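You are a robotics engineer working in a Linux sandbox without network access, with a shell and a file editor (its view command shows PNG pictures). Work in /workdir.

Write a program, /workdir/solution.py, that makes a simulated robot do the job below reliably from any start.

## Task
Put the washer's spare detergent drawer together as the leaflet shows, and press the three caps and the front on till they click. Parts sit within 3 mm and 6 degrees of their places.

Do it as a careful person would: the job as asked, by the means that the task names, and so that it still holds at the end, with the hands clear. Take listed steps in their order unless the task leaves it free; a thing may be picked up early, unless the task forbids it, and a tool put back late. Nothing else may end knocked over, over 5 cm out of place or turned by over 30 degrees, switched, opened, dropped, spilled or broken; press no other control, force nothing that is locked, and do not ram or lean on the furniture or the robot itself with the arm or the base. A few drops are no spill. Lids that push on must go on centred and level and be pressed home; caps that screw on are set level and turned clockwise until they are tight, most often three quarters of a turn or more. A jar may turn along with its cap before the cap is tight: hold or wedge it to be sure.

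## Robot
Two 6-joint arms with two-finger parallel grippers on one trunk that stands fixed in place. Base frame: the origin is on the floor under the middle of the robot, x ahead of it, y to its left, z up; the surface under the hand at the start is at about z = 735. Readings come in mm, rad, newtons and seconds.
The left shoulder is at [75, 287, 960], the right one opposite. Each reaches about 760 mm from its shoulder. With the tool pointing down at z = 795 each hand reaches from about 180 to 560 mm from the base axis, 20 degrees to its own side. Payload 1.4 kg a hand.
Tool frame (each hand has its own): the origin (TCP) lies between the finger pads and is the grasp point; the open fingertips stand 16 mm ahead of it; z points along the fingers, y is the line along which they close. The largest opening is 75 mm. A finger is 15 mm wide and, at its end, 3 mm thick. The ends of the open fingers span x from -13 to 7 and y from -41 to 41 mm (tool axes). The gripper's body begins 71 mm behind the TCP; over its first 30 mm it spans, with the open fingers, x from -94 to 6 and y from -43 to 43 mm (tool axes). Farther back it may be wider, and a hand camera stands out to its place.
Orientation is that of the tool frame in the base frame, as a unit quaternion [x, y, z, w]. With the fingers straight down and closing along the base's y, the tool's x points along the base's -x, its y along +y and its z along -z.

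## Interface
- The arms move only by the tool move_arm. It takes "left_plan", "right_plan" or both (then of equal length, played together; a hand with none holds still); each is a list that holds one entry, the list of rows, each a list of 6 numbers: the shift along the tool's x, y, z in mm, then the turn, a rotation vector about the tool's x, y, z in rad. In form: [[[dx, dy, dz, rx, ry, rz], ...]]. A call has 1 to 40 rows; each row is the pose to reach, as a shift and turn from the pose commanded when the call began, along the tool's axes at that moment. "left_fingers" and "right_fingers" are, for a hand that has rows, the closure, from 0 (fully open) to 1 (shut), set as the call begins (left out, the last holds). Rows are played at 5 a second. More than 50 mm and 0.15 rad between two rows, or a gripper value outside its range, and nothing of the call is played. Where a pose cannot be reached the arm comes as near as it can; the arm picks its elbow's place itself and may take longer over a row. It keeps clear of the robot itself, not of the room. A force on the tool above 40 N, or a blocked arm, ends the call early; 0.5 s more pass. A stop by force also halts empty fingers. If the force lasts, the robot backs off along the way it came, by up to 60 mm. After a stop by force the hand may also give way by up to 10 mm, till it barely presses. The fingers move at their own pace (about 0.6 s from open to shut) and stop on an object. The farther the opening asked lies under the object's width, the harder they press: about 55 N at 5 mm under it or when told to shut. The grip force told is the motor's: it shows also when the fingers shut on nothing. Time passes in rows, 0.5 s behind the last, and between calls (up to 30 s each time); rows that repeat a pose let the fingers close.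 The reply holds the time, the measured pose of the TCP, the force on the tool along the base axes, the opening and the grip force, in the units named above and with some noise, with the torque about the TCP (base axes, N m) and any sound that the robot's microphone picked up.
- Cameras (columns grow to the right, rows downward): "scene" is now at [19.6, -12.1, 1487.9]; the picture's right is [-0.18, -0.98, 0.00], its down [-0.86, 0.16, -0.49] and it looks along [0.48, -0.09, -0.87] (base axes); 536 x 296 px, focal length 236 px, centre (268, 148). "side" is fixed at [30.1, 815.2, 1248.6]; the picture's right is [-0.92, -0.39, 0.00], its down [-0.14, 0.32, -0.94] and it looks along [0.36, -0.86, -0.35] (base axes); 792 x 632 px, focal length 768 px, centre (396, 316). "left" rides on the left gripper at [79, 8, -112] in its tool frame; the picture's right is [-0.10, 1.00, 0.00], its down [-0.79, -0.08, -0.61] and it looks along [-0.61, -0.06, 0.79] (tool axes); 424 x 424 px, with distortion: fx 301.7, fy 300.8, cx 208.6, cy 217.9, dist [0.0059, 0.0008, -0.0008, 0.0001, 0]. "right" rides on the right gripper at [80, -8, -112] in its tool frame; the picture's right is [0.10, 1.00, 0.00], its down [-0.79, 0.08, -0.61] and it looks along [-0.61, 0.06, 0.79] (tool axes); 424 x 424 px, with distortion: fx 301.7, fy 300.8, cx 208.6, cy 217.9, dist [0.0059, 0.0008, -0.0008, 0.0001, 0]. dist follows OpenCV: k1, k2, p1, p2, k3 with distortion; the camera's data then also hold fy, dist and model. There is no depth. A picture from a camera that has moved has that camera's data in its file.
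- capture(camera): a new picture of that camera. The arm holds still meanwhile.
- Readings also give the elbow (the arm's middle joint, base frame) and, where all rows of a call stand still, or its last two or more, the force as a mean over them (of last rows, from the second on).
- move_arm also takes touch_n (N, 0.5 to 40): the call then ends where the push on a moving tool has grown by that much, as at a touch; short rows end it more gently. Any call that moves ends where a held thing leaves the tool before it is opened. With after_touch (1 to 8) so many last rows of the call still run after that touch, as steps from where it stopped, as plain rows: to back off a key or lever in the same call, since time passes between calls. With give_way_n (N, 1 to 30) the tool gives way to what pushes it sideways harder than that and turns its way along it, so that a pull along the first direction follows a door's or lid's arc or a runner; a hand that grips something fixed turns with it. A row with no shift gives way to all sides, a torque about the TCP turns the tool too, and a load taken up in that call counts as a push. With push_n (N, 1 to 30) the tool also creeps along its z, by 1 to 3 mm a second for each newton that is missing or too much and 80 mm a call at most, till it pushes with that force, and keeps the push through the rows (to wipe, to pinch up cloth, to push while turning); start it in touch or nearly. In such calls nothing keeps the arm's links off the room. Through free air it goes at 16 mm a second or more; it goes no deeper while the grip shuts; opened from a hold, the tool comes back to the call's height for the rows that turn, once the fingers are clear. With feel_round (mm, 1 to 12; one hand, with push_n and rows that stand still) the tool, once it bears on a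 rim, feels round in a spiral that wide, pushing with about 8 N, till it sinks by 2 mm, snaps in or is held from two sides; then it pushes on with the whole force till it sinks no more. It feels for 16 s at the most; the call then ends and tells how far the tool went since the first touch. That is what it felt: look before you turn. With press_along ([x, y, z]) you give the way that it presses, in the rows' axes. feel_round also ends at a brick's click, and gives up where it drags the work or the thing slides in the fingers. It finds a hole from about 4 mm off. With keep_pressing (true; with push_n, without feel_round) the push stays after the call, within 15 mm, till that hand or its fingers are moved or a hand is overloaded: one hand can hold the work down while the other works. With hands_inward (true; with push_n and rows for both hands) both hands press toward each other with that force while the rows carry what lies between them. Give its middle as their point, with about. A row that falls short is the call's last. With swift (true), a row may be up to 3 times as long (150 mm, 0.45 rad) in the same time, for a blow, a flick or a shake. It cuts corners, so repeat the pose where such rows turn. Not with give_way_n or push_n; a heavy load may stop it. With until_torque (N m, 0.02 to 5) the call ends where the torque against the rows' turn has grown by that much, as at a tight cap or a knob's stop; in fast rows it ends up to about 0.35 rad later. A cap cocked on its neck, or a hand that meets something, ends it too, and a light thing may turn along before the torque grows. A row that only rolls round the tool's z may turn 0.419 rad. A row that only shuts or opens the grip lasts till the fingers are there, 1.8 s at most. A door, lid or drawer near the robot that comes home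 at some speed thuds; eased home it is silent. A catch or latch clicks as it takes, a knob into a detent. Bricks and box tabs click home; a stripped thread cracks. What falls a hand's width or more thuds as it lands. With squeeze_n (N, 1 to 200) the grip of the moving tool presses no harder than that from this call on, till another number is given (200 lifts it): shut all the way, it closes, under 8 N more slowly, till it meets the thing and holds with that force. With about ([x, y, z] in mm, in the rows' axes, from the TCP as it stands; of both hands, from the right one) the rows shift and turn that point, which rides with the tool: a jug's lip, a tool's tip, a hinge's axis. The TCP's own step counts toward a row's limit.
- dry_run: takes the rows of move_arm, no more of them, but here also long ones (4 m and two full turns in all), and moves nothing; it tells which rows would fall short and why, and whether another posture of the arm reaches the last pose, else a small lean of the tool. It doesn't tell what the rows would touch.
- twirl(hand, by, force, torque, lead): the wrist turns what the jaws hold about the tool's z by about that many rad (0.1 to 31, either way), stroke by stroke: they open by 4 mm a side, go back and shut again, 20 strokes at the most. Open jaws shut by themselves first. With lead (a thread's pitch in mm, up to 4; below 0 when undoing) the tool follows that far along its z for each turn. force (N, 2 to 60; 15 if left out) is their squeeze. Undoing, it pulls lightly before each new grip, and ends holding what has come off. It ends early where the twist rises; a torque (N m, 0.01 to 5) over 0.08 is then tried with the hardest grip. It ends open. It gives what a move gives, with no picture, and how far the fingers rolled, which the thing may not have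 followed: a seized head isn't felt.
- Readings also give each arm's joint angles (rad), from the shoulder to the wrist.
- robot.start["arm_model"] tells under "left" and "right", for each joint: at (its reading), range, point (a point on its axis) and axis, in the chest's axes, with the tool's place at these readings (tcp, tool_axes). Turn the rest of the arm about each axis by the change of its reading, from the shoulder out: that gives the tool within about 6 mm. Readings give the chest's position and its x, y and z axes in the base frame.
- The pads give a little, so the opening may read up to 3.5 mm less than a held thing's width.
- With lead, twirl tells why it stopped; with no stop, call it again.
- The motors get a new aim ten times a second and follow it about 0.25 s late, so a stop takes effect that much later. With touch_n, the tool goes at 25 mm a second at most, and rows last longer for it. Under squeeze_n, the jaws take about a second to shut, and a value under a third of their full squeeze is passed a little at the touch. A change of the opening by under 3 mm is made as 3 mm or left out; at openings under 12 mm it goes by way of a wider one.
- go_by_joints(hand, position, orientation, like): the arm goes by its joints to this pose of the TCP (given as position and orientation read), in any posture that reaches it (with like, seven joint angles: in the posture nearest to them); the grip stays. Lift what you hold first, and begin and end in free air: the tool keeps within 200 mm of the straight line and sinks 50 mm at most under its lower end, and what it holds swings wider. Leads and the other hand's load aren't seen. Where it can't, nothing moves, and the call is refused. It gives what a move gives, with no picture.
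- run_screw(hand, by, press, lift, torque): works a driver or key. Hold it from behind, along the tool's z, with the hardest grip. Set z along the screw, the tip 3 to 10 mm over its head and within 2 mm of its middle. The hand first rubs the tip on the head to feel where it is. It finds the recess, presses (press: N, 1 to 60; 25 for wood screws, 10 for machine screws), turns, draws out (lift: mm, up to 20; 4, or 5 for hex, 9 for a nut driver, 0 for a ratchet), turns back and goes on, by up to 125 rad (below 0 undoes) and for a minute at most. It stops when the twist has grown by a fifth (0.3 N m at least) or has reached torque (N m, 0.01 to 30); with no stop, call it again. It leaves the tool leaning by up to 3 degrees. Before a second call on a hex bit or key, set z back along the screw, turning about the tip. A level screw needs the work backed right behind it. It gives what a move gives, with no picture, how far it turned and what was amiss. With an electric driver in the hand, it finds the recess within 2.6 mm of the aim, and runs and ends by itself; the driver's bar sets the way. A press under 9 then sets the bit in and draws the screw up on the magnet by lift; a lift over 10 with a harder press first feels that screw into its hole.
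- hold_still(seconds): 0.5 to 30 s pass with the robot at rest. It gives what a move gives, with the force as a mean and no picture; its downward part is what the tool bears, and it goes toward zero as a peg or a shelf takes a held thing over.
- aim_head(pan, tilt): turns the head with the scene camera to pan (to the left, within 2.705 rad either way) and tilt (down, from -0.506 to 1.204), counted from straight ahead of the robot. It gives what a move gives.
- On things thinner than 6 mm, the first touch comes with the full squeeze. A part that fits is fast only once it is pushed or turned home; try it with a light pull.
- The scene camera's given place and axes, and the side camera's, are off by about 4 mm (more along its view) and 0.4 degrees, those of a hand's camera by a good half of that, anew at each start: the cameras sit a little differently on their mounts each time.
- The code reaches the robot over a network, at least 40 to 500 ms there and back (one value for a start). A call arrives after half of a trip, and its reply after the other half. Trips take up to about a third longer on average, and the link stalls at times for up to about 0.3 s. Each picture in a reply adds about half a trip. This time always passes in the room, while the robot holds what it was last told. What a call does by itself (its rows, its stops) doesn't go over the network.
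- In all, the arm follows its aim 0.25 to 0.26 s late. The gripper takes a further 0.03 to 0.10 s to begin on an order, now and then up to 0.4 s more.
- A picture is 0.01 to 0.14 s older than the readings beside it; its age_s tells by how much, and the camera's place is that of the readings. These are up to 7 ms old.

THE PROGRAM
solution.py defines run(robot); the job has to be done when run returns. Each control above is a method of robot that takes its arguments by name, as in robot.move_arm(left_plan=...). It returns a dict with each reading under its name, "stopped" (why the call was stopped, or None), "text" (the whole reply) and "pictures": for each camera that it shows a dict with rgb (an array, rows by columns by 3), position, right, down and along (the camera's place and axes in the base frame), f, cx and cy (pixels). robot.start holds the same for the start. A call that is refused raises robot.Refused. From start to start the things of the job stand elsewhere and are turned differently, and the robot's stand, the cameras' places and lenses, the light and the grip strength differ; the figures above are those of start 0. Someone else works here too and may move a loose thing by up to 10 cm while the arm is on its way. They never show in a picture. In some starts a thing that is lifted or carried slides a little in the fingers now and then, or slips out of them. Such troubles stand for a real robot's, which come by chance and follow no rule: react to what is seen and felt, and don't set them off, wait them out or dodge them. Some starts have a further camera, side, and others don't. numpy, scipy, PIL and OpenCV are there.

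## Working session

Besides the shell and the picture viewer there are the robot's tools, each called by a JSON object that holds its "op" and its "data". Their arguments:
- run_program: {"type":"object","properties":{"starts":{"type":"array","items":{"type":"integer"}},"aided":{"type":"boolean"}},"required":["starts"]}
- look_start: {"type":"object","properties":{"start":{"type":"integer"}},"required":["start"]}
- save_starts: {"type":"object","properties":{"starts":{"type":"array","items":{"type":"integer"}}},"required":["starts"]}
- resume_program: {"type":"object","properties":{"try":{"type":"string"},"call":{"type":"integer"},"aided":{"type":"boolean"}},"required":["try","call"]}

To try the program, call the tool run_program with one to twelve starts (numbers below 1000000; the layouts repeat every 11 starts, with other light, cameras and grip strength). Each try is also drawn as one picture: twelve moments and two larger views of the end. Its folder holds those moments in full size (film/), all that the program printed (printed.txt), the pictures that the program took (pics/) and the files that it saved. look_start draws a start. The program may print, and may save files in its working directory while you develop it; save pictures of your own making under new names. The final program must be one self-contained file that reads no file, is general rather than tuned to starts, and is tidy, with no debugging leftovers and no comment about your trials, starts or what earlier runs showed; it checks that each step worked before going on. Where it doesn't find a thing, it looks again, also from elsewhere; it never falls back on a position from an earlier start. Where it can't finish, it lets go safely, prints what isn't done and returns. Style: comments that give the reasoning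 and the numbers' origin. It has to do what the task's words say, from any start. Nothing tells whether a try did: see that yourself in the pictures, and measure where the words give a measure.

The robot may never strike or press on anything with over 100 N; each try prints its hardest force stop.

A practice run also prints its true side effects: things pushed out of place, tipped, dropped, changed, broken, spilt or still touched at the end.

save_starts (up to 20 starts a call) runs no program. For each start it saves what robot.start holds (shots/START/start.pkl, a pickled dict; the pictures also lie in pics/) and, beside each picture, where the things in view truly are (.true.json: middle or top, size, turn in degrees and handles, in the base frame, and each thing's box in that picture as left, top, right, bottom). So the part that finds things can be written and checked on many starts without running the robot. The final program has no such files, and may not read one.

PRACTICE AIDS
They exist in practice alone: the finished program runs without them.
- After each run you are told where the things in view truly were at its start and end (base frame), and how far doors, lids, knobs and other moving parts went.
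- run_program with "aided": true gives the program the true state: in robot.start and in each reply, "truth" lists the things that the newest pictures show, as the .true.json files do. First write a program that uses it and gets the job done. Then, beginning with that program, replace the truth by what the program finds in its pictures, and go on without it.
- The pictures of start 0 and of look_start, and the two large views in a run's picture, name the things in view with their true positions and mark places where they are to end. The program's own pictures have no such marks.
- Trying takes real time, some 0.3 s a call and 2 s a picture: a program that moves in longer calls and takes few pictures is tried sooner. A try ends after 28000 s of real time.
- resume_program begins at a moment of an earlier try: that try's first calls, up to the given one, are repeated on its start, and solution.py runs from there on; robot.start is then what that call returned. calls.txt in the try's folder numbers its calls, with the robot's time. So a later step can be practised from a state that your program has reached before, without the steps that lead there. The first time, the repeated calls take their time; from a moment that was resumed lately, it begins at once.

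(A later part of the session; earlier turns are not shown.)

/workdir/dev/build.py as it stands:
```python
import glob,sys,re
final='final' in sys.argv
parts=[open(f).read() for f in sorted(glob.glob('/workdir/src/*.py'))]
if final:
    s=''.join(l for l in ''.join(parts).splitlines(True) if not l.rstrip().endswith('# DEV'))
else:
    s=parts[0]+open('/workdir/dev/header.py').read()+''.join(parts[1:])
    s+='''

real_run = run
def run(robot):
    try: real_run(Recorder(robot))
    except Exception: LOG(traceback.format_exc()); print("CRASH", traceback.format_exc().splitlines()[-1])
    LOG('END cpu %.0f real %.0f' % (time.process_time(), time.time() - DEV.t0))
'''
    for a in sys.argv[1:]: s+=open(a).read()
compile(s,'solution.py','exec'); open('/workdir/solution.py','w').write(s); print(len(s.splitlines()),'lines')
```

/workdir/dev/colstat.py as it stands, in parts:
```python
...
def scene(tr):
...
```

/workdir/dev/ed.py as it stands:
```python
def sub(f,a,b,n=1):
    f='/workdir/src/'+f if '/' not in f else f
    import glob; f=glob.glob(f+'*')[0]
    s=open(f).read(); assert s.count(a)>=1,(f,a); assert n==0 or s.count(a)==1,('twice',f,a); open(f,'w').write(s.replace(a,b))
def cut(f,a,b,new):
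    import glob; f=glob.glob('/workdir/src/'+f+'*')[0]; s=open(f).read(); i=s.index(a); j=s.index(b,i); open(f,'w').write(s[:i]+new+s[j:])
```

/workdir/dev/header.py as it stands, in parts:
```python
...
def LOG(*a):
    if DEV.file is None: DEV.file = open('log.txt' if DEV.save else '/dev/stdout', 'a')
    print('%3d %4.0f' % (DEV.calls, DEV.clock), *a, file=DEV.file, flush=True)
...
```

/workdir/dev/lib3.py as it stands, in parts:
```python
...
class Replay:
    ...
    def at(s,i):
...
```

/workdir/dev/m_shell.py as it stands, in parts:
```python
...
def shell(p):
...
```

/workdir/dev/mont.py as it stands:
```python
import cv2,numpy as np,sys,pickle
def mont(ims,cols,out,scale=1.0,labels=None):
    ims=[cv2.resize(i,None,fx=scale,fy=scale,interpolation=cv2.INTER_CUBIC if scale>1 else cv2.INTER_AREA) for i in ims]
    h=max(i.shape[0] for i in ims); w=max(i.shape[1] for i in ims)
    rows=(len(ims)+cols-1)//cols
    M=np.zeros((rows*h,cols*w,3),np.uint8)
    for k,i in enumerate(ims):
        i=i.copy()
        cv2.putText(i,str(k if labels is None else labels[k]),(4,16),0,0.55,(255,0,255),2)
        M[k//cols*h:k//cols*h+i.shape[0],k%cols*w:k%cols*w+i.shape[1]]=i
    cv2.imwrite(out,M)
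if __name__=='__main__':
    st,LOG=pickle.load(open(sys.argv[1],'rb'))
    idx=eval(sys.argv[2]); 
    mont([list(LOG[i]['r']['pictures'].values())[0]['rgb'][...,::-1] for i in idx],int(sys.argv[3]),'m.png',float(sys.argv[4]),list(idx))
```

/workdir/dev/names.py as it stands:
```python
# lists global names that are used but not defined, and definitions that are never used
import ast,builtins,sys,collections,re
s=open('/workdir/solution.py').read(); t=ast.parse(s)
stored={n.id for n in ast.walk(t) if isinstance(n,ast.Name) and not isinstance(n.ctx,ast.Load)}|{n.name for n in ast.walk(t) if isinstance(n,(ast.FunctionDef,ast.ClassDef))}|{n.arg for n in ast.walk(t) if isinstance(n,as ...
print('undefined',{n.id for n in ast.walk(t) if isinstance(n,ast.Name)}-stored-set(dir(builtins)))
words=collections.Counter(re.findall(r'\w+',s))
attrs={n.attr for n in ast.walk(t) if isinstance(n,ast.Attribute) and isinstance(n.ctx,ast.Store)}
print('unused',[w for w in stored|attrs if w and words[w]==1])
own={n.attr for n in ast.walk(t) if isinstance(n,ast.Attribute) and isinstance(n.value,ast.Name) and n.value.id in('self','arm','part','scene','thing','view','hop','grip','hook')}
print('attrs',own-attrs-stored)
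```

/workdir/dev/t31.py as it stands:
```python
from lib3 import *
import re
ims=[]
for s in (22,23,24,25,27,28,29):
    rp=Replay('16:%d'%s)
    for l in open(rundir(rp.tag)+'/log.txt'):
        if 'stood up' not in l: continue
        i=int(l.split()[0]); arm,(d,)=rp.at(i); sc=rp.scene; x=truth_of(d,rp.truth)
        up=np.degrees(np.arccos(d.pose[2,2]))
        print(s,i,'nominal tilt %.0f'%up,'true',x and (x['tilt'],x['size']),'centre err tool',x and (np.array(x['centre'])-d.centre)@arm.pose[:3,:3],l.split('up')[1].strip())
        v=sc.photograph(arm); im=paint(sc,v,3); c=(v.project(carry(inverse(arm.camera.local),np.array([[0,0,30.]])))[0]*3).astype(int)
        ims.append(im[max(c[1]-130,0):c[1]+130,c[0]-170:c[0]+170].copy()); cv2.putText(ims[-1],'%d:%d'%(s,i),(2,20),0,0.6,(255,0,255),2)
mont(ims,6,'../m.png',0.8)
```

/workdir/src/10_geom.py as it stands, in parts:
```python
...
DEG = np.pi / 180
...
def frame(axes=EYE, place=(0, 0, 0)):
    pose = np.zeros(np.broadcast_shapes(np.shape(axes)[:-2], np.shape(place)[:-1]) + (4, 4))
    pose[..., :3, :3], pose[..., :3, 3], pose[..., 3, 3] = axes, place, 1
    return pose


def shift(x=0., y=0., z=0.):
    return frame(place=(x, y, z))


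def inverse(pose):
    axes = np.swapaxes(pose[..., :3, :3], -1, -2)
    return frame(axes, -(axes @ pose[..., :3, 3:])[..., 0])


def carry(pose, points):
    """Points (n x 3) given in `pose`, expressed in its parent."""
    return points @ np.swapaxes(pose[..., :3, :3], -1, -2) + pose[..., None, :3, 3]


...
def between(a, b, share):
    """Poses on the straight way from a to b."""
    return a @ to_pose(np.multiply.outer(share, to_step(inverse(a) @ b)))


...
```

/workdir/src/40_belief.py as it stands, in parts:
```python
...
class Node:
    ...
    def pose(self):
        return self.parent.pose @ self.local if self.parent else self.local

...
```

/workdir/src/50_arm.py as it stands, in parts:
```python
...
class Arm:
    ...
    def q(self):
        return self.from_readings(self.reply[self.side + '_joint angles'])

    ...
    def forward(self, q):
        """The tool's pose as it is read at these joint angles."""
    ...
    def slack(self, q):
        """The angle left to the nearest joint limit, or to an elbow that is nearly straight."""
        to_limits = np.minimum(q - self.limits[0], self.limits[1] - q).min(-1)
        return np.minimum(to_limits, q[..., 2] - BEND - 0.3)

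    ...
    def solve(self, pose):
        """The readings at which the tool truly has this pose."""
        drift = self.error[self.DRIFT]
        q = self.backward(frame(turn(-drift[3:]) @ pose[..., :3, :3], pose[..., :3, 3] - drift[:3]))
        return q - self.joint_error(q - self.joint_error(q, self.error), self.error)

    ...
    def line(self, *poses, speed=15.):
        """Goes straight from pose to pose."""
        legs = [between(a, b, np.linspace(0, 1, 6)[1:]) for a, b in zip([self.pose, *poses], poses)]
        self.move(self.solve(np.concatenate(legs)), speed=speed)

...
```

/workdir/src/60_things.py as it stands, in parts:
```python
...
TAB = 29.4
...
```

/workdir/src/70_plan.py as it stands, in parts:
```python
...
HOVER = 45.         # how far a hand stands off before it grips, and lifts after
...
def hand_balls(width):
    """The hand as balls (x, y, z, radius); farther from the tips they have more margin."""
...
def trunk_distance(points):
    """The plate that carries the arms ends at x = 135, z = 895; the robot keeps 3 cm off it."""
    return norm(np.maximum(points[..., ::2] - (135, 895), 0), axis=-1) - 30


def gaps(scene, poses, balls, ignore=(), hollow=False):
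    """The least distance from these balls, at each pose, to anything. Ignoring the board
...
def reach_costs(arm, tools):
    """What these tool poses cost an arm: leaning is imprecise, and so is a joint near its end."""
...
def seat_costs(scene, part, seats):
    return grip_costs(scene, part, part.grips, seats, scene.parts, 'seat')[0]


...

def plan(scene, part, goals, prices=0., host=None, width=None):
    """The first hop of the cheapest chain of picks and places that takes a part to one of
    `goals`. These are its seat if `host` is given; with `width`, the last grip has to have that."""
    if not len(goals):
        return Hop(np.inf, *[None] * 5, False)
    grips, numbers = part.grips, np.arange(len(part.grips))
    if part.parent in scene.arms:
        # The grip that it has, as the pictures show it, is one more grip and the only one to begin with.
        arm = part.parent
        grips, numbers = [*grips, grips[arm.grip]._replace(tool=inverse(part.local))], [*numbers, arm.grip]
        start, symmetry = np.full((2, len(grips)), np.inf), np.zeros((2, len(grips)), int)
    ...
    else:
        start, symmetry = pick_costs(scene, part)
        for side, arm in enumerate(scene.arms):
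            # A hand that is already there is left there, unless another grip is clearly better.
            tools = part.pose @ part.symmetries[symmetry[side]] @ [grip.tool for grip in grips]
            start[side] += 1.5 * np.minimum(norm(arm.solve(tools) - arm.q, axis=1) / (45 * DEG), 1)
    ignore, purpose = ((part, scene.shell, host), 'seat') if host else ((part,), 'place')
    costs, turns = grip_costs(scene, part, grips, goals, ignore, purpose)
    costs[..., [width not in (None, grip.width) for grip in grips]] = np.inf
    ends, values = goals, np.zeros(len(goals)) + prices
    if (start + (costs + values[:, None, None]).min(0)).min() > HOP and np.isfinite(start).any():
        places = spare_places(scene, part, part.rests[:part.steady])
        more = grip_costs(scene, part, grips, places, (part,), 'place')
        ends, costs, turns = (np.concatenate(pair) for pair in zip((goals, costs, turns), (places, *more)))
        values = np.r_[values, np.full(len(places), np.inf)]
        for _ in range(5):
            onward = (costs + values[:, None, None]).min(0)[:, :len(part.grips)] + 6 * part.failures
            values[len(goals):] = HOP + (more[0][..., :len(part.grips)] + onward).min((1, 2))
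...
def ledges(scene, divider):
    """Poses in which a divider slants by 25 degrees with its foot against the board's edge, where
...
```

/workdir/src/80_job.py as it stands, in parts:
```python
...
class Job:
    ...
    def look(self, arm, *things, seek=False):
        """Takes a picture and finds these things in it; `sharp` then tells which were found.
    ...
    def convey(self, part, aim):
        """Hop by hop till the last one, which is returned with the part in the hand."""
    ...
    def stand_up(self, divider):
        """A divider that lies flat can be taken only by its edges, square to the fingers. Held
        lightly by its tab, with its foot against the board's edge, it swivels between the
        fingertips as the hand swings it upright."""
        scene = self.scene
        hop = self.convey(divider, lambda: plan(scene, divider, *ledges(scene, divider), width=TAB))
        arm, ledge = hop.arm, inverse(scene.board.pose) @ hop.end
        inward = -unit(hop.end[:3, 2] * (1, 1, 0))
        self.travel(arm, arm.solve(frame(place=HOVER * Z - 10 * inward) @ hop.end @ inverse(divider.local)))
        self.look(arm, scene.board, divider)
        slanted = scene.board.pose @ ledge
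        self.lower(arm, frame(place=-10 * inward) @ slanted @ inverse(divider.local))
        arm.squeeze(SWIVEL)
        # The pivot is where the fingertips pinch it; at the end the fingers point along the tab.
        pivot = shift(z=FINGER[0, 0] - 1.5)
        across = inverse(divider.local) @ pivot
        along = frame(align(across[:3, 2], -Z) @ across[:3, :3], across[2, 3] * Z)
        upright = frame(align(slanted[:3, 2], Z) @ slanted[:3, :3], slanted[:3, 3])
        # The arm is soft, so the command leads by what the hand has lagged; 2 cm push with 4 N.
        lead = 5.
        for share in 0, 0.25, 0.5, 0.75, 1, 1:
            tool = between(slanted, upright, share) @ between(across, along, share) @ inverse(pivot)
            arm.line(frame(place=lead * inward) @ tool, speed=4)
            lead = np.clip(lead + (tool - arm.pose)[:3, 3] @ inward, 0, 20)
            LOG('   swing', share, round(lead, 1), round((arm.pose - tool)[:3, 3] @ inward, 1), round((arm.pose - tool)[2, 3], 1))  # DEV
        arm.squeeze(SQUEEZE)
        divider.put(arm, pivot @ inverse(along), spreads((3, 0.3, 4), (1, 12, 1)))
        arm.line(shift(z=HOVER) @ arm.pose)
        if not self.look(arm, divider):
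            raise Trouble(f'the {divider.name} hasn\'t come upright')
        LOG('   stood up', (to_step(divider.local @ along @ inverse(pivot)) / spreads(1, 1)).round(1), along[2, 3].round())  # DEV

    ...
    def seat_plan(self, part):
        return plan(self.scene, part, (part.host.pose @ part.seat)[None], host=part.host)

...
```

{"op": "run_program", "data": {"starts": [22,25,26,28,29,30], "aided": true}}

```text
start 22: the program ran to its end; ended at 477 s after 174 calls; force stops 0; side effects: none; picture: runs/020_start22/film.png
truly, at the start (base frame, mm): detergent drawer shell middle [445.0, -33.0, 762.0], turned -81.0 degrees; divider middle [454.0, -320.0, 772.0], turned -81.0 degrees; divider middle [463.0, -380.0, 772.0], turned -81.0 degrees; green insert middle [433.0, 139.0, 767.0], turned -148.0 degrees; yellow insert middle [373.0, 229.0, 767.0], turned -90.0 degrees; blue insert middle [556.0, 261.0, 766.0], turned 158.0 degrees; green siphon cap middle [533.0, -504.0, 745.0], turned -20.0 degrees; yellow siphon cap middle [542.0, -306.0, 765.0], turned -81.0 degrees; blue siphon cap middle [459.0, 267.0, 765.0], turned -81.0 degrees; drawer front middle [511.0, -208.0, 761.0], turned -79.0 degrees; small orange t-shirt middle [501.0, 518.0, 766.0], its own corners (two of the hem, then the upper outer ends) [[469.0, 507.0, 744.0], [495.0, 500.0, 736.0], [559.0, 432.0, 736.0], [474.0, 618.0, 737.0]], the middle of its top edge [545.0, 535.0, 737.0], 21% lying open; small folded t-shirt middle [308.0, 777.0, 766.0], turned -89.0 degrees; small folded t-shirt middle [307.0, 780.0, 745.0], turned -91.0 degrees
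truly, at the end (base frame, mm): detergent drawer shell middle [273.0, -67.0, 753.0], turned 100.0 degrees; divider middle [313.0, -116.0, 767.0], turned -80.0 degrees; divider middle [298.0, -31.0, 767.0], turned -80.0 degrees; green insert middle [433.0, 139.0, 767.0], turned -148.0 degrees; yellow insert middle [373.0, 229.0, 767.0], turned -90.0 degrees; blue insert middle [557.0, 261.0, 766.0], turned 159.0 degrees; green siphon cap middle [533.0, -504.0, 745.0], turned -20.0 degrees; yellow siphon cap middle [542.0, -306.0, 765.0], turned -81.0 degrees; blue siphon cap middle [459.0, 267.0, 765.0], turned -81.0 degrees; drawer front middle [513.0, -207.0, 761.0], turned 29.0 degrees; small folded t-shirt middle [308.0, 777.0, 766.0], turned -89.0 degrees; small folded t-shirt middle [307.0, 780.0, 745.0], turned -91.0 degrees
Not done: green insert, yellow insert, blue insert, front, green cap, yellow cap, blue cap

start 25: the program ran to its end; ended at 842 s after 321 calls; force stops 0; side effects: none; picture: runs/020_start25/film.png
truly, at the start (base frame, mm): detergent drawer shell middle [453.0, -54.0, 762.0], turned -86.0 degrees; divider middle [437.0, -341.0, 772.0], turned -86.0 degrees; divider middle [441.0, -400.0, 772.0], turned -86.0 degrees; green insert middle [591.0, 0.0, 767.0], turned 137.0 degrees; yellow insert middle [433.0, 187.0, 767.0], turned 9.0 degrees; blue insert middle [582.0, 206.0, 767.0], turned -144.0 degrees; green siphon cap middle [541.0, -433.0, 755.0], turned -177.0 degrees; yellow siphon cap middle [527.0, -335.0, 765.0], turned -86.0 degrees; blue siphon cap middle [494.0, 244.0, 765.0], turned -86.0 degrees; drawer front middle [467.0, -263.0, 770.0], turned -86.0 degrees; small orange t-shirt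 middle [501.0, 518.0, 766.0], its own corners (two of the hem, then the upper outer ends) [[469.0, 507.0, 744.0], [495.0, 500.0, 736.0], [559.0, 432.0, 736.0], [474.0, 618.0, 737.0]], the middle of its top edge [545.0, 535.0, 737.0], 21% lying open; small folded t-shirt middle [308.0, 777.0, 766.0], turned -89.0 degrees; small folded t-shirt middle [307.0, 780.0, 745.0], turned -91.0 degrees
truly, at the end (base frame, mm): detergent drawer shell middle [280.0, -58.0, 753.0], turned 96.0 degrees; divider middle [319.0, 366.0, 736.0], turned -61.0 degrees; divider middle [308.0, -25.0, 767.0], turned -85.0 degrees; green insert middle [591.0, 0.0, 767.0], turned 137.0 degrees; yellow insert middle [433.0, 187.0, 767.0], turned 9.0 degrees; blue insert middle [582.0, 206.0, 767.0], turned -144.0 degrees; green siphon cap middle [541.0, -430.0, 755.0], turned 112.0 degrees; yellow siphon cap middle [527.0, -335.0, 765.0], turned -86.0 degrees; blue siphon cap middle [494.0, 244.0, 765.0], turned -86.0 degrees; drawer front middle [467.0, -264.0, 770.0], turned -86.0 degrees; small folded t-shirt middle [308.0, 777.0, 766.0], turned -89.0 degrees; small folded t-shirt middle [307.0, 780.0, 745.0], turned -91.0 degrees
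the first divider hasn't come upright
the first divider hasn't come upright
the second divider hasn't come upright
Not done: green insert, yellow insert, blue insert, front, green cap, yellow cap, blue cap, first divider

start 26: the program ran to its end; ended at 720 s after 250 calls; force stops 0; side effects: none; picture: runs/020_start26/film.png
truly, at the start (base frame, mm): detergent drawer shell middle [456.0, -11.0, 762.0], turned -91.0 degrees; divider middle [415.0, -295.0, 772.0], turned -91.0 degrees; divider middle [414.0, -355.0, 772.0], turned -91.0 degrees; green insert middle [381.0, 210.0, 767.0], turned -14.0 degrees; yellow insert middle [454.0, 390.0, 763.0], turned -106.0 degrees; blue insert middle [600.0, -93.0, 767.0], turned 73.0 degrees; green siphon cap middle [486.0, -369.0, 755.0], turned 89.0 degrees; yellow siphon cap middle [505.0, -297.0, 765.0], turned -91.0 degrees; blue siphon cap middle [523.0, 283.0, 765.0], turned -91.0 degrees; drawer front middle [452.0, -221.0, 770.0], turned -91.0 degrees; washer drawer parts board middle [486.0, -21.0, 745.0], turned -91.0 degrees
truly, at the end (base frame, mm): detergent drawer shell middle [270.0, -17.0, 753.0], turned 96.0 degrees; divider middle [306.0, -69.0, 767.0], turned 96.0 degrees; divider middle [297.0, 16.0, 767.0], turned 95.0 degrees; green insert middle [381.0, 210.0, 767.0], turned -14.0 degrees; yellow insert middle [454.0, 390.0, 763.0], turned -106.0 degrees; blue insert middle [600.0, -93.0, 767.0], turned 73.0 degrees; green siphon cap middle [484.0, -369.0, 755.0], turned 158.0 degrees; yellow siphon cap middle [505.0, -297.0, 765.0], turned -91.0 degrees; blue siphon cap middle [523.0, 283.0, 765.0], turned -91.0 degrees; drawer front middle [451.0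, -221.0, 770.0], turned -91.0 degrees; small folded t-shirt middle [308.0, 827.0, 766.0], turned -89.0 degrees; small folded t-shirt middle [307.0, 830.0, 745.0], turned -91.0 degrees
the first divider hasn't come upright
the left arm halted: stopped in row 7 (left hand): the held thing left the tool; the commanded pose is now the measured one
Not done: green insert, yellow insert, blue insert, front, green cap, yellow cap, blue cap

start 28: the program ran to its end; ended at 823 s after 283 calls; force stops 0; side effects: none; picture: runs/020_start28/film.png
truly, at the start (base frame, mm): detergent drawer shell middle [548.0, 6.0, 762.0], turned 79.0 degrees; divider middle [445.0, -269.0, 772.0], turned -88.0 degrees; divider middle [446.0, -329.0, 772.0], turned -88.0 degrees; green insert middle [627.0, 241.0, 765.0], turned -9.0 degrees; yellow insert middle [542.0, 359.0, 767.0], turned -56.0 degrees; blue insert middle [260.0, 265.0, 758.0], turned 69.0 degrees; green siphon cap middle [536.0, -326.0, 765.0], turned -88.0 degrees; yellow siphon cap middle [518.0, -235.0, 755.0], turned 24.0 degrees; blue siphon cap middle [512.0, 234.0, 755.0], turned -71.0 degrees; drawer front middle [478.0, -193.0, 770.0], turned -88.0 degrees; small orange t-shirt middle [501.0, 568.0, 766.0], its own corners (two of the hem, then the upper outer ends) [[469.0, 557.0, 744.0], [495.0, 550.0, 736.0], [559.0, 482.0, 736.0], [474.0, 668.0, 737.0]], the middle of its top edge [545.0, 585.0, 737.0], 21% lying open; small folded t-shirt middle [308.0, 827.0, 766.0], turned -89.0 degrees; small folded t-shirt middle [307.0, 830.0, 745.0], turned -91.0 degrees
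truly, at the end (base frame, mm): detergent drawer shell middle [279.0, 19.0, 753.0], turned 90.0 degrees; divider middle [311.0, -36.0, 767.0], turned 91.0 degrees; divider middle [309.0, 50.0, 767.0], turned 91.0 degrees; green insert middle [627.0, 241.0, 765.0], turned -9.0 degrees; yellow insert middle [543.0, 359.0, 767.0], turned -56.0 degrees; blue insert middle [260.0, 265.0, 758.0], turned 69.0 degrees; green siphon cap middle [536.0, -326.0, 765.0], turned -89.0 degrees; yellow siphon cap middle [519.0, -237.0, 755.0], turned -47.0 degrees; blue siphon cap middle [514.0, 235.0, 755.0], turned 0.0 degrees; drawer front middle [478.0, -193.0, 770.0], turned -89.0 degrees; small folded t-shirt middle [308.0, 827.0, 766.0], turned -89.0 degrees; small folded t-shirt middle [307.0, 830.0, 745.0], turned -91.0 degrees
the first divider isn't rightly between the fingers
the second divider hasn't come upright
Not done: green insert, yellow insert, blue insert, front, green cap, yellow cap, blue cap

start 29: the program ran to its end; ended at 969 s after 356 calls; force stops 0; side effects: none; picture: runs/020_start29/film.png
truly, at the start (base frame, mm): detergent drawer shell middle [504.0, 154.0, 762.0], turned -9.0 degrees; divider middle [498.0, -124.0, 772.0], turned -87.0 degrees; divider middle [501.0, -184.0, 772.0], turned -87.0 degrees; green insert middle [636.0, 313.0, 767.0], turned 71.0 degrees; yellow insert middle [461.0, 503.0, 767.0], turned -175.0 degrees; blue insert middle [641.0, 469.0, 767.0], turned 92.0 degrees; green siphon cap middle [590.0, -288.0, 745.0], turned -85.0 degrees; yellow siphon cap middle [588.0, -120.0, 765.0], turned -87.0 degrees; blue siphon cap middle [553.0, 379.0, 755.0], turned 132.0 degrees; drawer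 front middle [530.0, -47.0, 770.0], turned -87.0 degrees; washer drawer parts board middle [550.0, 154.0, 745.0], turned -87.0 degrees
truly, at the end (base frame, mm): detergent drawer shell middle [317.0, 0.0, 753.0], turned -90.0 degrees; divider middle [287.0, 56.0, 767.0], turned -90.0 degrees; divider middle [376.0, 316.0, 736.0], turned -63.0 degrees; green insert middle [636.0, 313.0, 767.0], turned 71.0 degrees; yellow insert middle [461.0, 503.0, 767.0], turned -175.0 degrees; blue insert middle [641.0, 469.0, 767.0], turned 92.0 degrees; green siphon cap middle [590.0, -288.0, 745.0], turned -85.0 degrees; yellow siphon cap middle [588.0, -120.0, 765.0], turned -87.0 degrees; blue siphon cap middle [551.0, 377.0, 755.0], turned -157.0 degrees; drawer front middle [530.0, -47.0, 770.0], turned -87.0 degrees
the first divider hasn't come upright
the first divider hasn't come upright
the second divider hasn't come upright
the second divider hasn't come upright
the second divider hasn't come upright
Not done: green insert, yellow insert, blue insert, front, green cap, yellow cap, blue cap, second divider

start 30: the program ran to its end; ended at 580 s after 201 calls; force stops 0; side effects: none; picture: runs/020_start30/film.png
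truly, at the start (base frame, mm): detergent drawer shell middle [588.0, 43.0, 762.0], turned 74.0 degrees; divider middle [487.0, -229.0, 772.0], turned -92.0 degrees; divider middle [485.0, -289.0, 772.0], turned -92.0 degrees; green insert middle [370.0, 200.0, 758.0], turned -175.0 degrees; yellow insert middle [324.0, 374.0, 758.0], turned -162.0 degrees; blue insert middle [521.0, 442.0, 764.0], turned -82.0 degrees; green siphon cap middle [573.0, -359.0, 745.0], turned -168.0 degrees; yellow siphon cap middle [577.0, -231.0, 765.0], turned -92.0 degrees; blue siphon cap middle [596.0, 293.0, 755.0], turned 90.0 degrees; drawer front middle [524.0, -155.0, 770.0], turned -92.0 degrees; washer drawer parts board middle [560.0, 44.0, 745.0], turned -92.0 degrees
truly, at the end (base frame, mm): detergent drawer shell middle [293.0, -18.0, 753.0], turned 91.0 degrees; divider middle [323.0, -73.0, 767.0], turned -89.0 degrees; divider middle [324.0, 12.0, 767.0], turned 90.0 degrees; green insert middle [370.0, 200.0, 758.0], turned -175.0 degrees; yellow insert middle [324.0, 374.0, 758.0], turned -162.0 degrees; blue insert middle [521.0, 442.0, 764.0], turned -83.0 degrees; green siphon cap middle [573.0, -359.0, 745.0], turned -168.0 degrees; yellow siphon cap middle [577.0, -231.0, 765.0], turned -92.0 degrees; blue siphon cap middle [593.0, 293.0, 755.0], turned 161.0 degrees; drawer front middle [524.0, -154.0, 770.0], turned -92.0 degrees
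Not done: green insert, yellow insert, blue insert, front, green cap, yellow cap, blue cap
```

```bash
cd /workdir; for s in 22 25 26 28 29 30; do echo "== $s"; grep -E "swing 1|stood|TROUBLE|BLOCKED|went|rests|CRASH|END" runs/020_start$s/log.txt | cut -c1-100 | awk '/swing/{k++; if(k%2)next}{print}' ; done
```

```text
== 22
 84  238    swing 1 7.5 1.4 2.2
 87  243    stood up [ 6.5 -0.1  8.  -0.5 -8.3 -0.2] 46.0
100  279    went [-1.3  1.6 -0.3  0.3  0.4  0.1]
103  284    rests [-0.22 -0.16 -0.04  0.08 -0.64  0.55] False
154  421    swing 1 12.2 -0.8 2.5
157  426    stood up [  6.8   0.    8.6  -0.1 -12.3   0. ] 46.0
170  463    went [ 0.1  0.2  0.7 -0.1 -0.  -0. ]
173  468    rests [ 0.32 -0.38  1.02  0.21 -0.3   0.19] False
174  477 END cpu 46 real 715
== 25
 89  237    swing 1 0.0 1.3 -1.0
 92  242 TROUBLE the first divider hasn't come upright
135  355    swing 1 0.0 1.0 -0.5
138  360 TROUBLE the first divider hasn't come upright
180  474    swing 1 5.9 -0.1 2.5
183  479    stood up [ 6.2 -0.   4.5  0.6 -7.5 -0.4] 44.0
183  479 BLOCKED the first divider can't be gripped
244  639    swing 1 0.0 1.4 -0.8
247  644 TROUBLE the second divider hasn't come upright
297  783    swing 1 7.4 2.3 2.8
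300  788    stood up [ 6.7 -0.   6.2  0.3 -4.5  0.9] 42.0
317  830    went [ 0.1  1.7  0.5  0.1  0.1 -0.3]
320  834    rests [ 0.03 -0.57 -0.11  0.27  0.62 -0.16] False
321  842 END cpu 110 real 1267
== 26
 85  241    swing 1 0.0 1.8 -3.7
 88  246 TROUBLE the first divider hasn't come upright
117  335 TROUBLE the left arm halted: stopped in row 7 (left hand): the held thing left the tool; th
147  433    swing 1 1.4 3.2 6.1
150  437    stood up [-8.5  0.1  4.3 -0.7  4.5  0.1] 43.0
158  465    went [-1.1 -0.3 33.6 -0.4  0.2 -0.1]
160  476    went [-1.9 -4.1 32.7 -0.5  0.9 -0. ]
169  499    went [ 1.1  0.2 28.3  0.  -0.4  0.1]
174  517    went [ 0.8 -1.3 -0.7 -0.1  0.2  0.1]
177  521    rests [-0.16 -0.43  0.73  0.07  0.52  0.07] False
228  660    swing 1 9.7 -0.1 2.0
231  665    stood up [  6.3   0.    4.8   0.  -13.   -0.8] 44.0
245  706    went [ 1.3  3.8 -0.4  0.1  0.4  0.6]
249  712    rests [ 0.02 -0.47 -0.12  0.34 -0.13 -0.25] False
250  720 END cpu 73 real 1061
== 28
 67  200 TROUBLE the first divider isn't rightly between the fingers
 95  282    swing 1 7.4 0.5 1.8
 98  288    stood up [ 7.   0.   5.9 -0.4 -7.9 -0.9] 46.0
111  325    went [-1.3  1.6  0.   0.3  0.4 -0. ]
114  331    rests [-0.31 -0.16 -0.4   0.2  -0.31  0.27] False
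165  471    swing 1 7.3 -1.3 1.2
168  476    stood up [  6.3  -0.    5.7  -0.2 -12.3  -1.1] 44.0
168  476 BLOCKED the second divider can't be gripped
209  601    swing 1 0.0 0.6 -1.6
212  606 TROUBLE the second divider hasn't come upright
252  728    swing 1 0.0 4.4 5.0
255  733    stood up [-8.5 -0.   0.6 -0.1 -0.4  0.7] 44.0
266  769    went [-1.6 -1.1 32.8 -0.7  0.  -0. ]
268  780    went [-1.5 -4.1 33.1 -0.6  0.3  0.2]
279  809    went [ 0.3 -0.2  1.   0.1  0.1  0.3]
282  815    rests [0.23 0.28 0.02 0.17 0.38 0.35] False
283  823 END cpu 72 real 1205
== 29
 86  241    swing 1 0.7 3.6 -0.6
 89  246 TROUBLE the first divider hasn't come upright
132  364    swing 1 1.7 1.6 -1.5
135  368 TROUBLE the first divider hasn't come upright
178  490    swing 1 7.4 3.0 2.6
181  494    stood up [ 6.2  0.1  4.4 -0.  -5.4 -0.3] 43.0
191  523    went [-0.  -2.8 -1.  -0.3  0.5 -0.2]
194  528    rests [-0.41  0.38 -1.94 -0.17 -0.41  0.14] False
245  665    swing 1 1.7 1.8 -2.6
248  670 TROUBLE the second divider hasn't come upright
289  782    swing 1 3.6 -1.2 -3.3
292  787 TROUBLE the second divider hasn't come upright
335  906    swing 1 2.4 1.0 -2.2
338  911 TROUBLE the second divider hasn't come upright
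356  969 END cpu 111 real 1447
== 30
 90  271    swing 1 0.0 10.7 3.3
 93  276    stood up [-9.8 -0.   0.5  0.1 -3.4 -0.6] 44.0
103  307    went [-2.4  2.9 30.   0.1  0.5 -0.1]
105  318    went [-1.7  0.7 30.   0.2  0.1 -0.3]
115  342    went [-1.2 -0.4 31.5  0.3  0.3 -0.1]
117  353    went [-3.  -2.5 29.3 -0.1  0.3 -0.6]
125  373    went [-0.6  3.  29.8 -0.   0.7  0.2]
130  392    went [-2.5 -0.3  1.2  0.2  0.3 -0.2]
133  397    rests [-0.38 -0.04  0.13 -0.58 -1.08 -0.26] False
182  528    swing 1 11.8 -0.8 2.8
185  533    stood up [  7.3  -0.1   9.1  -0.3 -11.9  -1.3] 45.0
197  566    went [0.1 2.  0.4 0.2 0.2 0.1]
200  572    rests [ 0.07 -0.29  0.82  0.48 -0.54 -0.38] False
201  580 END cpu 65 real 855
```

```bash
cd /workdir/dev && export OMP_NUM_THREADS=1 && sed -i "s/for s in (22,23,24,25,27,28,29):/for s in (22,25,26,28,29,30):/; s/'16:%d'/'20:%d'/; s/if 'stood up' not in l: continue/if 'stood up' not in l and 'come upright' not in l: continue/" t31.py && python3 t31.py | sed 's/, \[3.0, 57.0, 56.0\]//'
```

```text
22 87 nominal tilt 2 true (6) centre err tool [ 8.68 -4.81  4.81] [ 6.5 -0.1  8.  -0.5 -8.3 -0.2] 46.0
22 157 nominal tilt 3 true (9) centre err tool [ 7.52 -5.03  4.92] [  6.8   0.    8.6  -0.1 -12.3   0. ] 46.0
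25 92 nominal tilt 0 true (89) centre err tool [-19.99  -1.08 -17.4 ] right
25 138 nominal tilt 0 true (84) centre err tool [-18.16  -1.12 -13.63] right
25 183 nominal tilt 2 true (6) centre err tool [-0.83  0.24  2.77] [ 6.2 -0.   4.5  0.6 -7.5 -0.4] 44.0
25 247 nominal tilt 0 true (88) centre err tool [-15.31   1.5  -17.68] right
25 300 nominal tilt 2 true (2) centre err tool [ 0.94 -1.47  4.66] [ 6.7 -0.   6.2  0.3 -4.5  0.9] 42.0
26 88 nominal tilt 1 true (89) centre err tool [-16.14   4.16 -14.81] right
26 150 nominal tilt 0 true (4) centre err tool [-6.9   5.04  6.48] [-8.5  0.1  4.3 -0.7  4.5  0.1] 43.0
26 231 nominal tilt 3 true (9) centre err tool [0.51 6.69 4.79] [  6.3   0.    4.8   0.  -13.   -0.8] 44.0
28 98 nominal tilt 2 true (6) centre err tool [1.66 2.74 4.11] [ 7.   0.   5.9 -0.4 -7.9 -0.9] 46.0
28 168 nominal tilt 2 true (10) centre err tool [2.94 0.96 2.88] [  6.3  -0.    5.7  -0.2 -12.3  -1.1] 44.0
28 212 nominal tilt 1 true (83) centre err tool [-18.22  -2.55 -14.58] right
28 255 nominal tilt 1 true (1) centre err tool [-5.77  0.05  6.39] [-8.5 -0.   0.6 -0.1 -0.4  0.7] 44.0
29 89 nominal tilt 1 true (89) centre err tool [-14.21  -3.   -18.09] right
29 135 nominal tilt 1 true (89) centre err tool [-11.58  -3.02 -12.68] right
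29 181 nominal tilt 2 true (3) centre err tool [ 6.39 -3.18  3.78] [ 6.2  0.1  4.4 -0.  -5.4 -0.3] 43.0
29 248 nominal tilt 1 true (90) centre err tool [-11.31  -2.41 -15.97] right
29 292 nominal tilt 1 true (92) centre err tool [ -8.05  -4.03 -12.41] right
29 338 nominal tilt 1 true (93) centre err tool [ -8.97  -3.67 -11.48] right
30 93 nominal tilt 1 true (3) centre err tool [-4.87 -5.92  4.93] [-9.8 -0.   0.5  0.1 -3.4 -0.6] 44.0
30 185 nominal tilt 3 true (9) centre err tool [-5.11  5.39  5.17] [  7.3  -0.1   9.1  -0.3 -11.9  -1.3] 45.0
```

View /workdir/m.png

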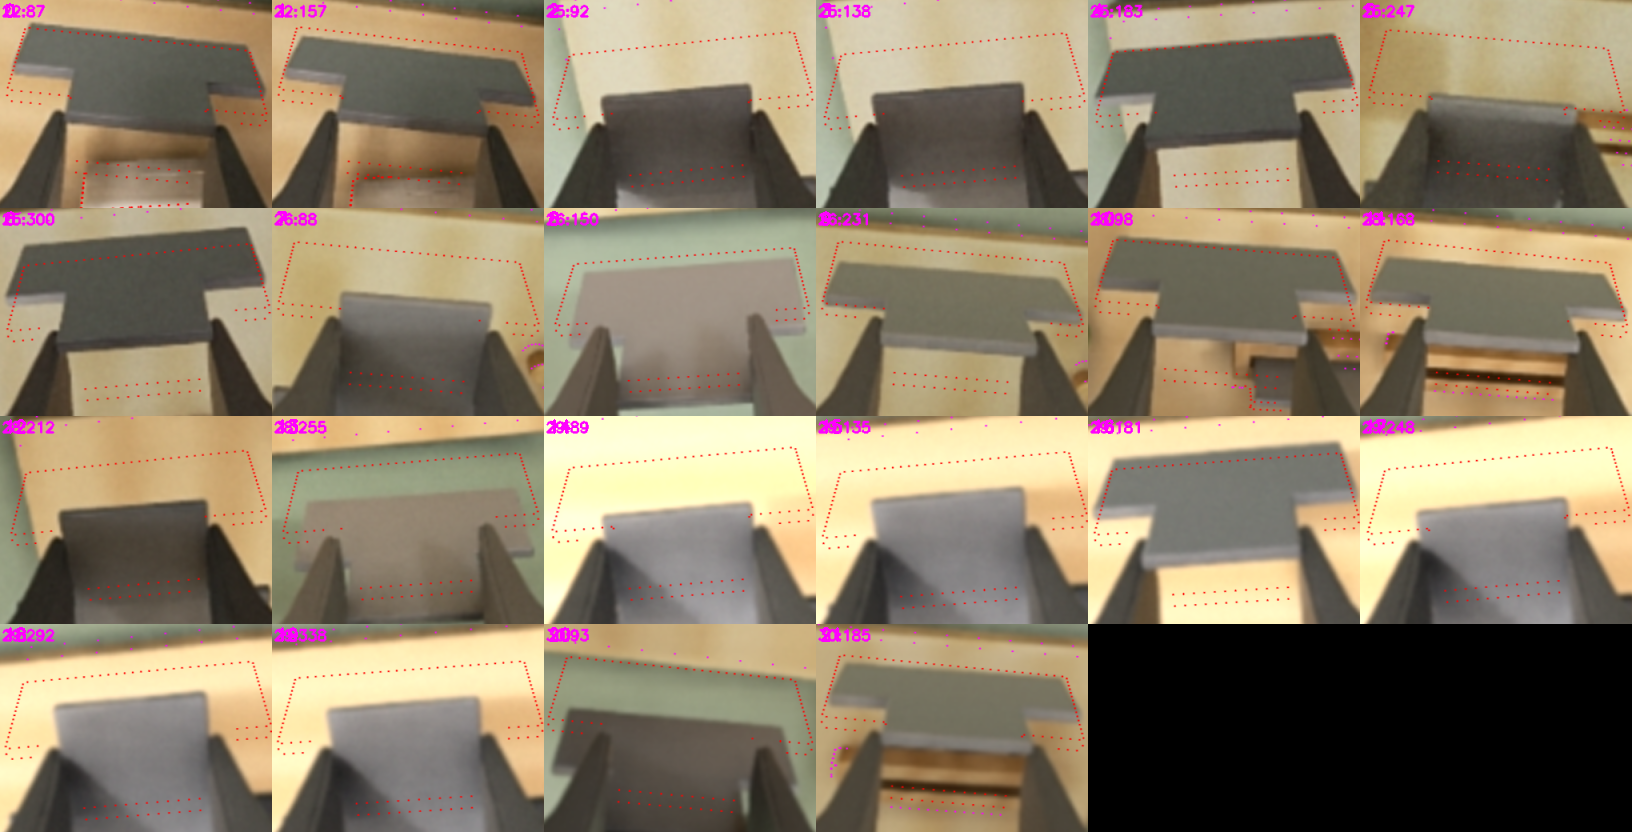

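```bash
cd /workdir/dev && export OMP_NUM_THREADS=1 && cat > t32.py <<'EOF'
from lib3 import *
for tag,i in (('20:25',183),('20:28',168)):
    rp=Replay(tag); arm,(d,)=rp.at(i); sc=rp.scene; rp.job.look(arm,d)
    seat=sc.shell.pose@d.seat
    print(tag,arm.side,seat[:3,3],rp.job.seat_plan(d).cost)
    for S in d.symmetries:
        tool=seat@S@inverse(d.local); q=arm.solve(np.array([tool,tool@shift(z=-HOVER),shift(z=HOVER)@tool]))
        bulk=hand_balls(0)[:16]
        print(tool[:3,3],tool[:3,0],'slack',arm.slack(q)/DEG,'q',q[0]/DEG,'trunk',(trunk_distance(carry(arm.forward(q),bulk[:,:3]))-bulk[:,3]).min(-1),reach_costs(arm,tool),gaps(sc,tool[None],hand_balls(37),(d,sc.shell)))
    print(arm.limits/DEG)
EOF
python3 t32.py; grep -E "hop" ../runs/020_start25/log.txt | cut -c1-120
```

```text
20:25 left [ 317.45 -108.3   738.14] inf
[ 318.12 -114.93  799.93] [-0.11  0.99  0.13] slack [-17.69 -17.69 -17.69] q [-61.79  82.23  13.26  88.97   1.16  20.89] trunk [69.84 67.15 69.49] inf [47.22]
[ 316.67 -101.58  799.92] [ 0.11 -0.99  0.13] slack [-33.49 -33.02 -33.49] q [ -53.86   40.37   93.87   37.39   -6.45 -151.49] trunk [69.78 71.98 72.23] inf [47.23]
[[-173.  -88.    2.  -88.  -88. -118.]
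 [ 148.  118.  175.   88.   88.  118.]]
20:28 right [310.89  49.22 738.37] inf
[310.91  41.79 801.42] [0.01 0.98 0.21] slack [-21.09 -20.   -21.09] q [ 47.2   30.11 112.96  26.59   9.13 139.09] trunk [71.88 73.25 73.14] inf [24.91]
[310.89  56.47 801.44] [-0.01 -0.98  0.21] slack [10.99 -3.44  2.23] q [ 60.83  66.61  45.37  77.01  -5.27 -27.78] trunk [70.61 72.9  73.25] inf [48.58]
[[-148.  -88.    2.  -88.  -88. -118.]
 [ 173.  118.  175.   88.   88.  118.]]
 16   49   hop shell left 12.8 3 22 lean 15 last True [280. -60. 735.]
 40  115   hop first divider right 31.7 29.4 47.4 lean 44 last True [474.  84. 745.]
 62  164   hop first divider left 7.1 29.4 47.4 lean 0 last True [382. 314. 736.]
109  284   hop first divider left 9.4 29.4 47.4 lean 3 last True [382. 314. 736.]
155  402   hop first divider left 9.4 29.4 47.4 lean 3 last True [382. 314. 736.]
196  521   hop second divider right 5.0 2.7 22.0 lean 12 last True [501. -98. 747.]
218  569   hop second divider right 14.3 29.4 47.4 lean 1 last True [ 468. -445.  736.]
264  695   hop second divider left 10.6 29.4 47.4 lean 1 last True [344. 270. 736.]
270  715   hop second divider left 11.2 29.4 47.4 lean 15 last True [422. 317. 736.]
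```

```bash
cd /workdir/dev && export OMP_NUM_THREADS=1 && cat > p3.py <<'EOF'
from ed import *
sub('70','prices=0., host=None, width=None):','prices=0., host=None, extra=None):')
sub('70','''These are its seat if `host` is given; with `width`, the last grip has to have that."""''','''These are its seat if `host` is given; `extra` adds costs by (arm, grip) to the last hop."""''')
sub('70','''    costs[..., [width not in (None, grip.width) for grip in grips]] = np.inf
''','''    if extra is not None:
        costs += extra[:, numbers]
''')
sub('80','''        hop = self.convey(divider, lambda: plan(scene, divider, *ledges(scene, divider), width=TAB))
''','''        # The arm that raises it has to reach its slot too, even if it ends somewhat askew.
        upright = [grip.width == TAB and not grip.sink for grip in divider.grips]
        seating = np.minimum(seat_costs(scene, divider, scene.shell.pose @ divider.seat[None])[0][:, upright], 80)
        extra = np.where([grip.width == TAB for grip in divider.grips], seating.mean(1, keepdims=True) - seating.min(), np.inf)
        hop = self.convey(divider, lambda: plan(scene, divider, *ledges(scene, divider), extra=extra))
''')
cut('80','''        # The arm is soft, so the command leads by''','''            LOG('   swing''','''        # The arm is soft, so the command leads by what the hand has lagged; 1 cm pushes with 2 N.
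        # While the divider is nearly flat, only that push keeps its foot from riding over the edge.
        lead = 0.
        for share in 0, 0, 0.2, 0.4, 0.7, 1, 1:
            tool = between(slanted, upright, share) @ between(across, along, share) @ inverse(pivot)
            arm.line(frame(place=lead * inward + (1 - share) * (10 * inward - 4 * Z)) @ tool, speed=4)
            lead = np.clip(lead + (tool - arm.pose)[:3, 3] @ inward, 0, 15)
''')
EOF
python3 p3.py && cd .. && python3 dev/build.py && python3 dev/names.py && python3 dev/smoke.py 30 | tail -5; tail -3 /tmp/smoke/log.txt
```

```text
2312 lines
undefined set()
unused ['nodes', '__getattr__', 'P', 'os', 'attempt']
attrs set()
 75   40       follow shell -0.01 jump 6.0 3.3
 75   40       hunt shell 0.2 False
 75   40       rummage shell [0.04 0.05 0.05 0.05 0.05 0.05 0.04 0.02 0.02 0.03 0.01 0.01 0.01 0.  ]
```

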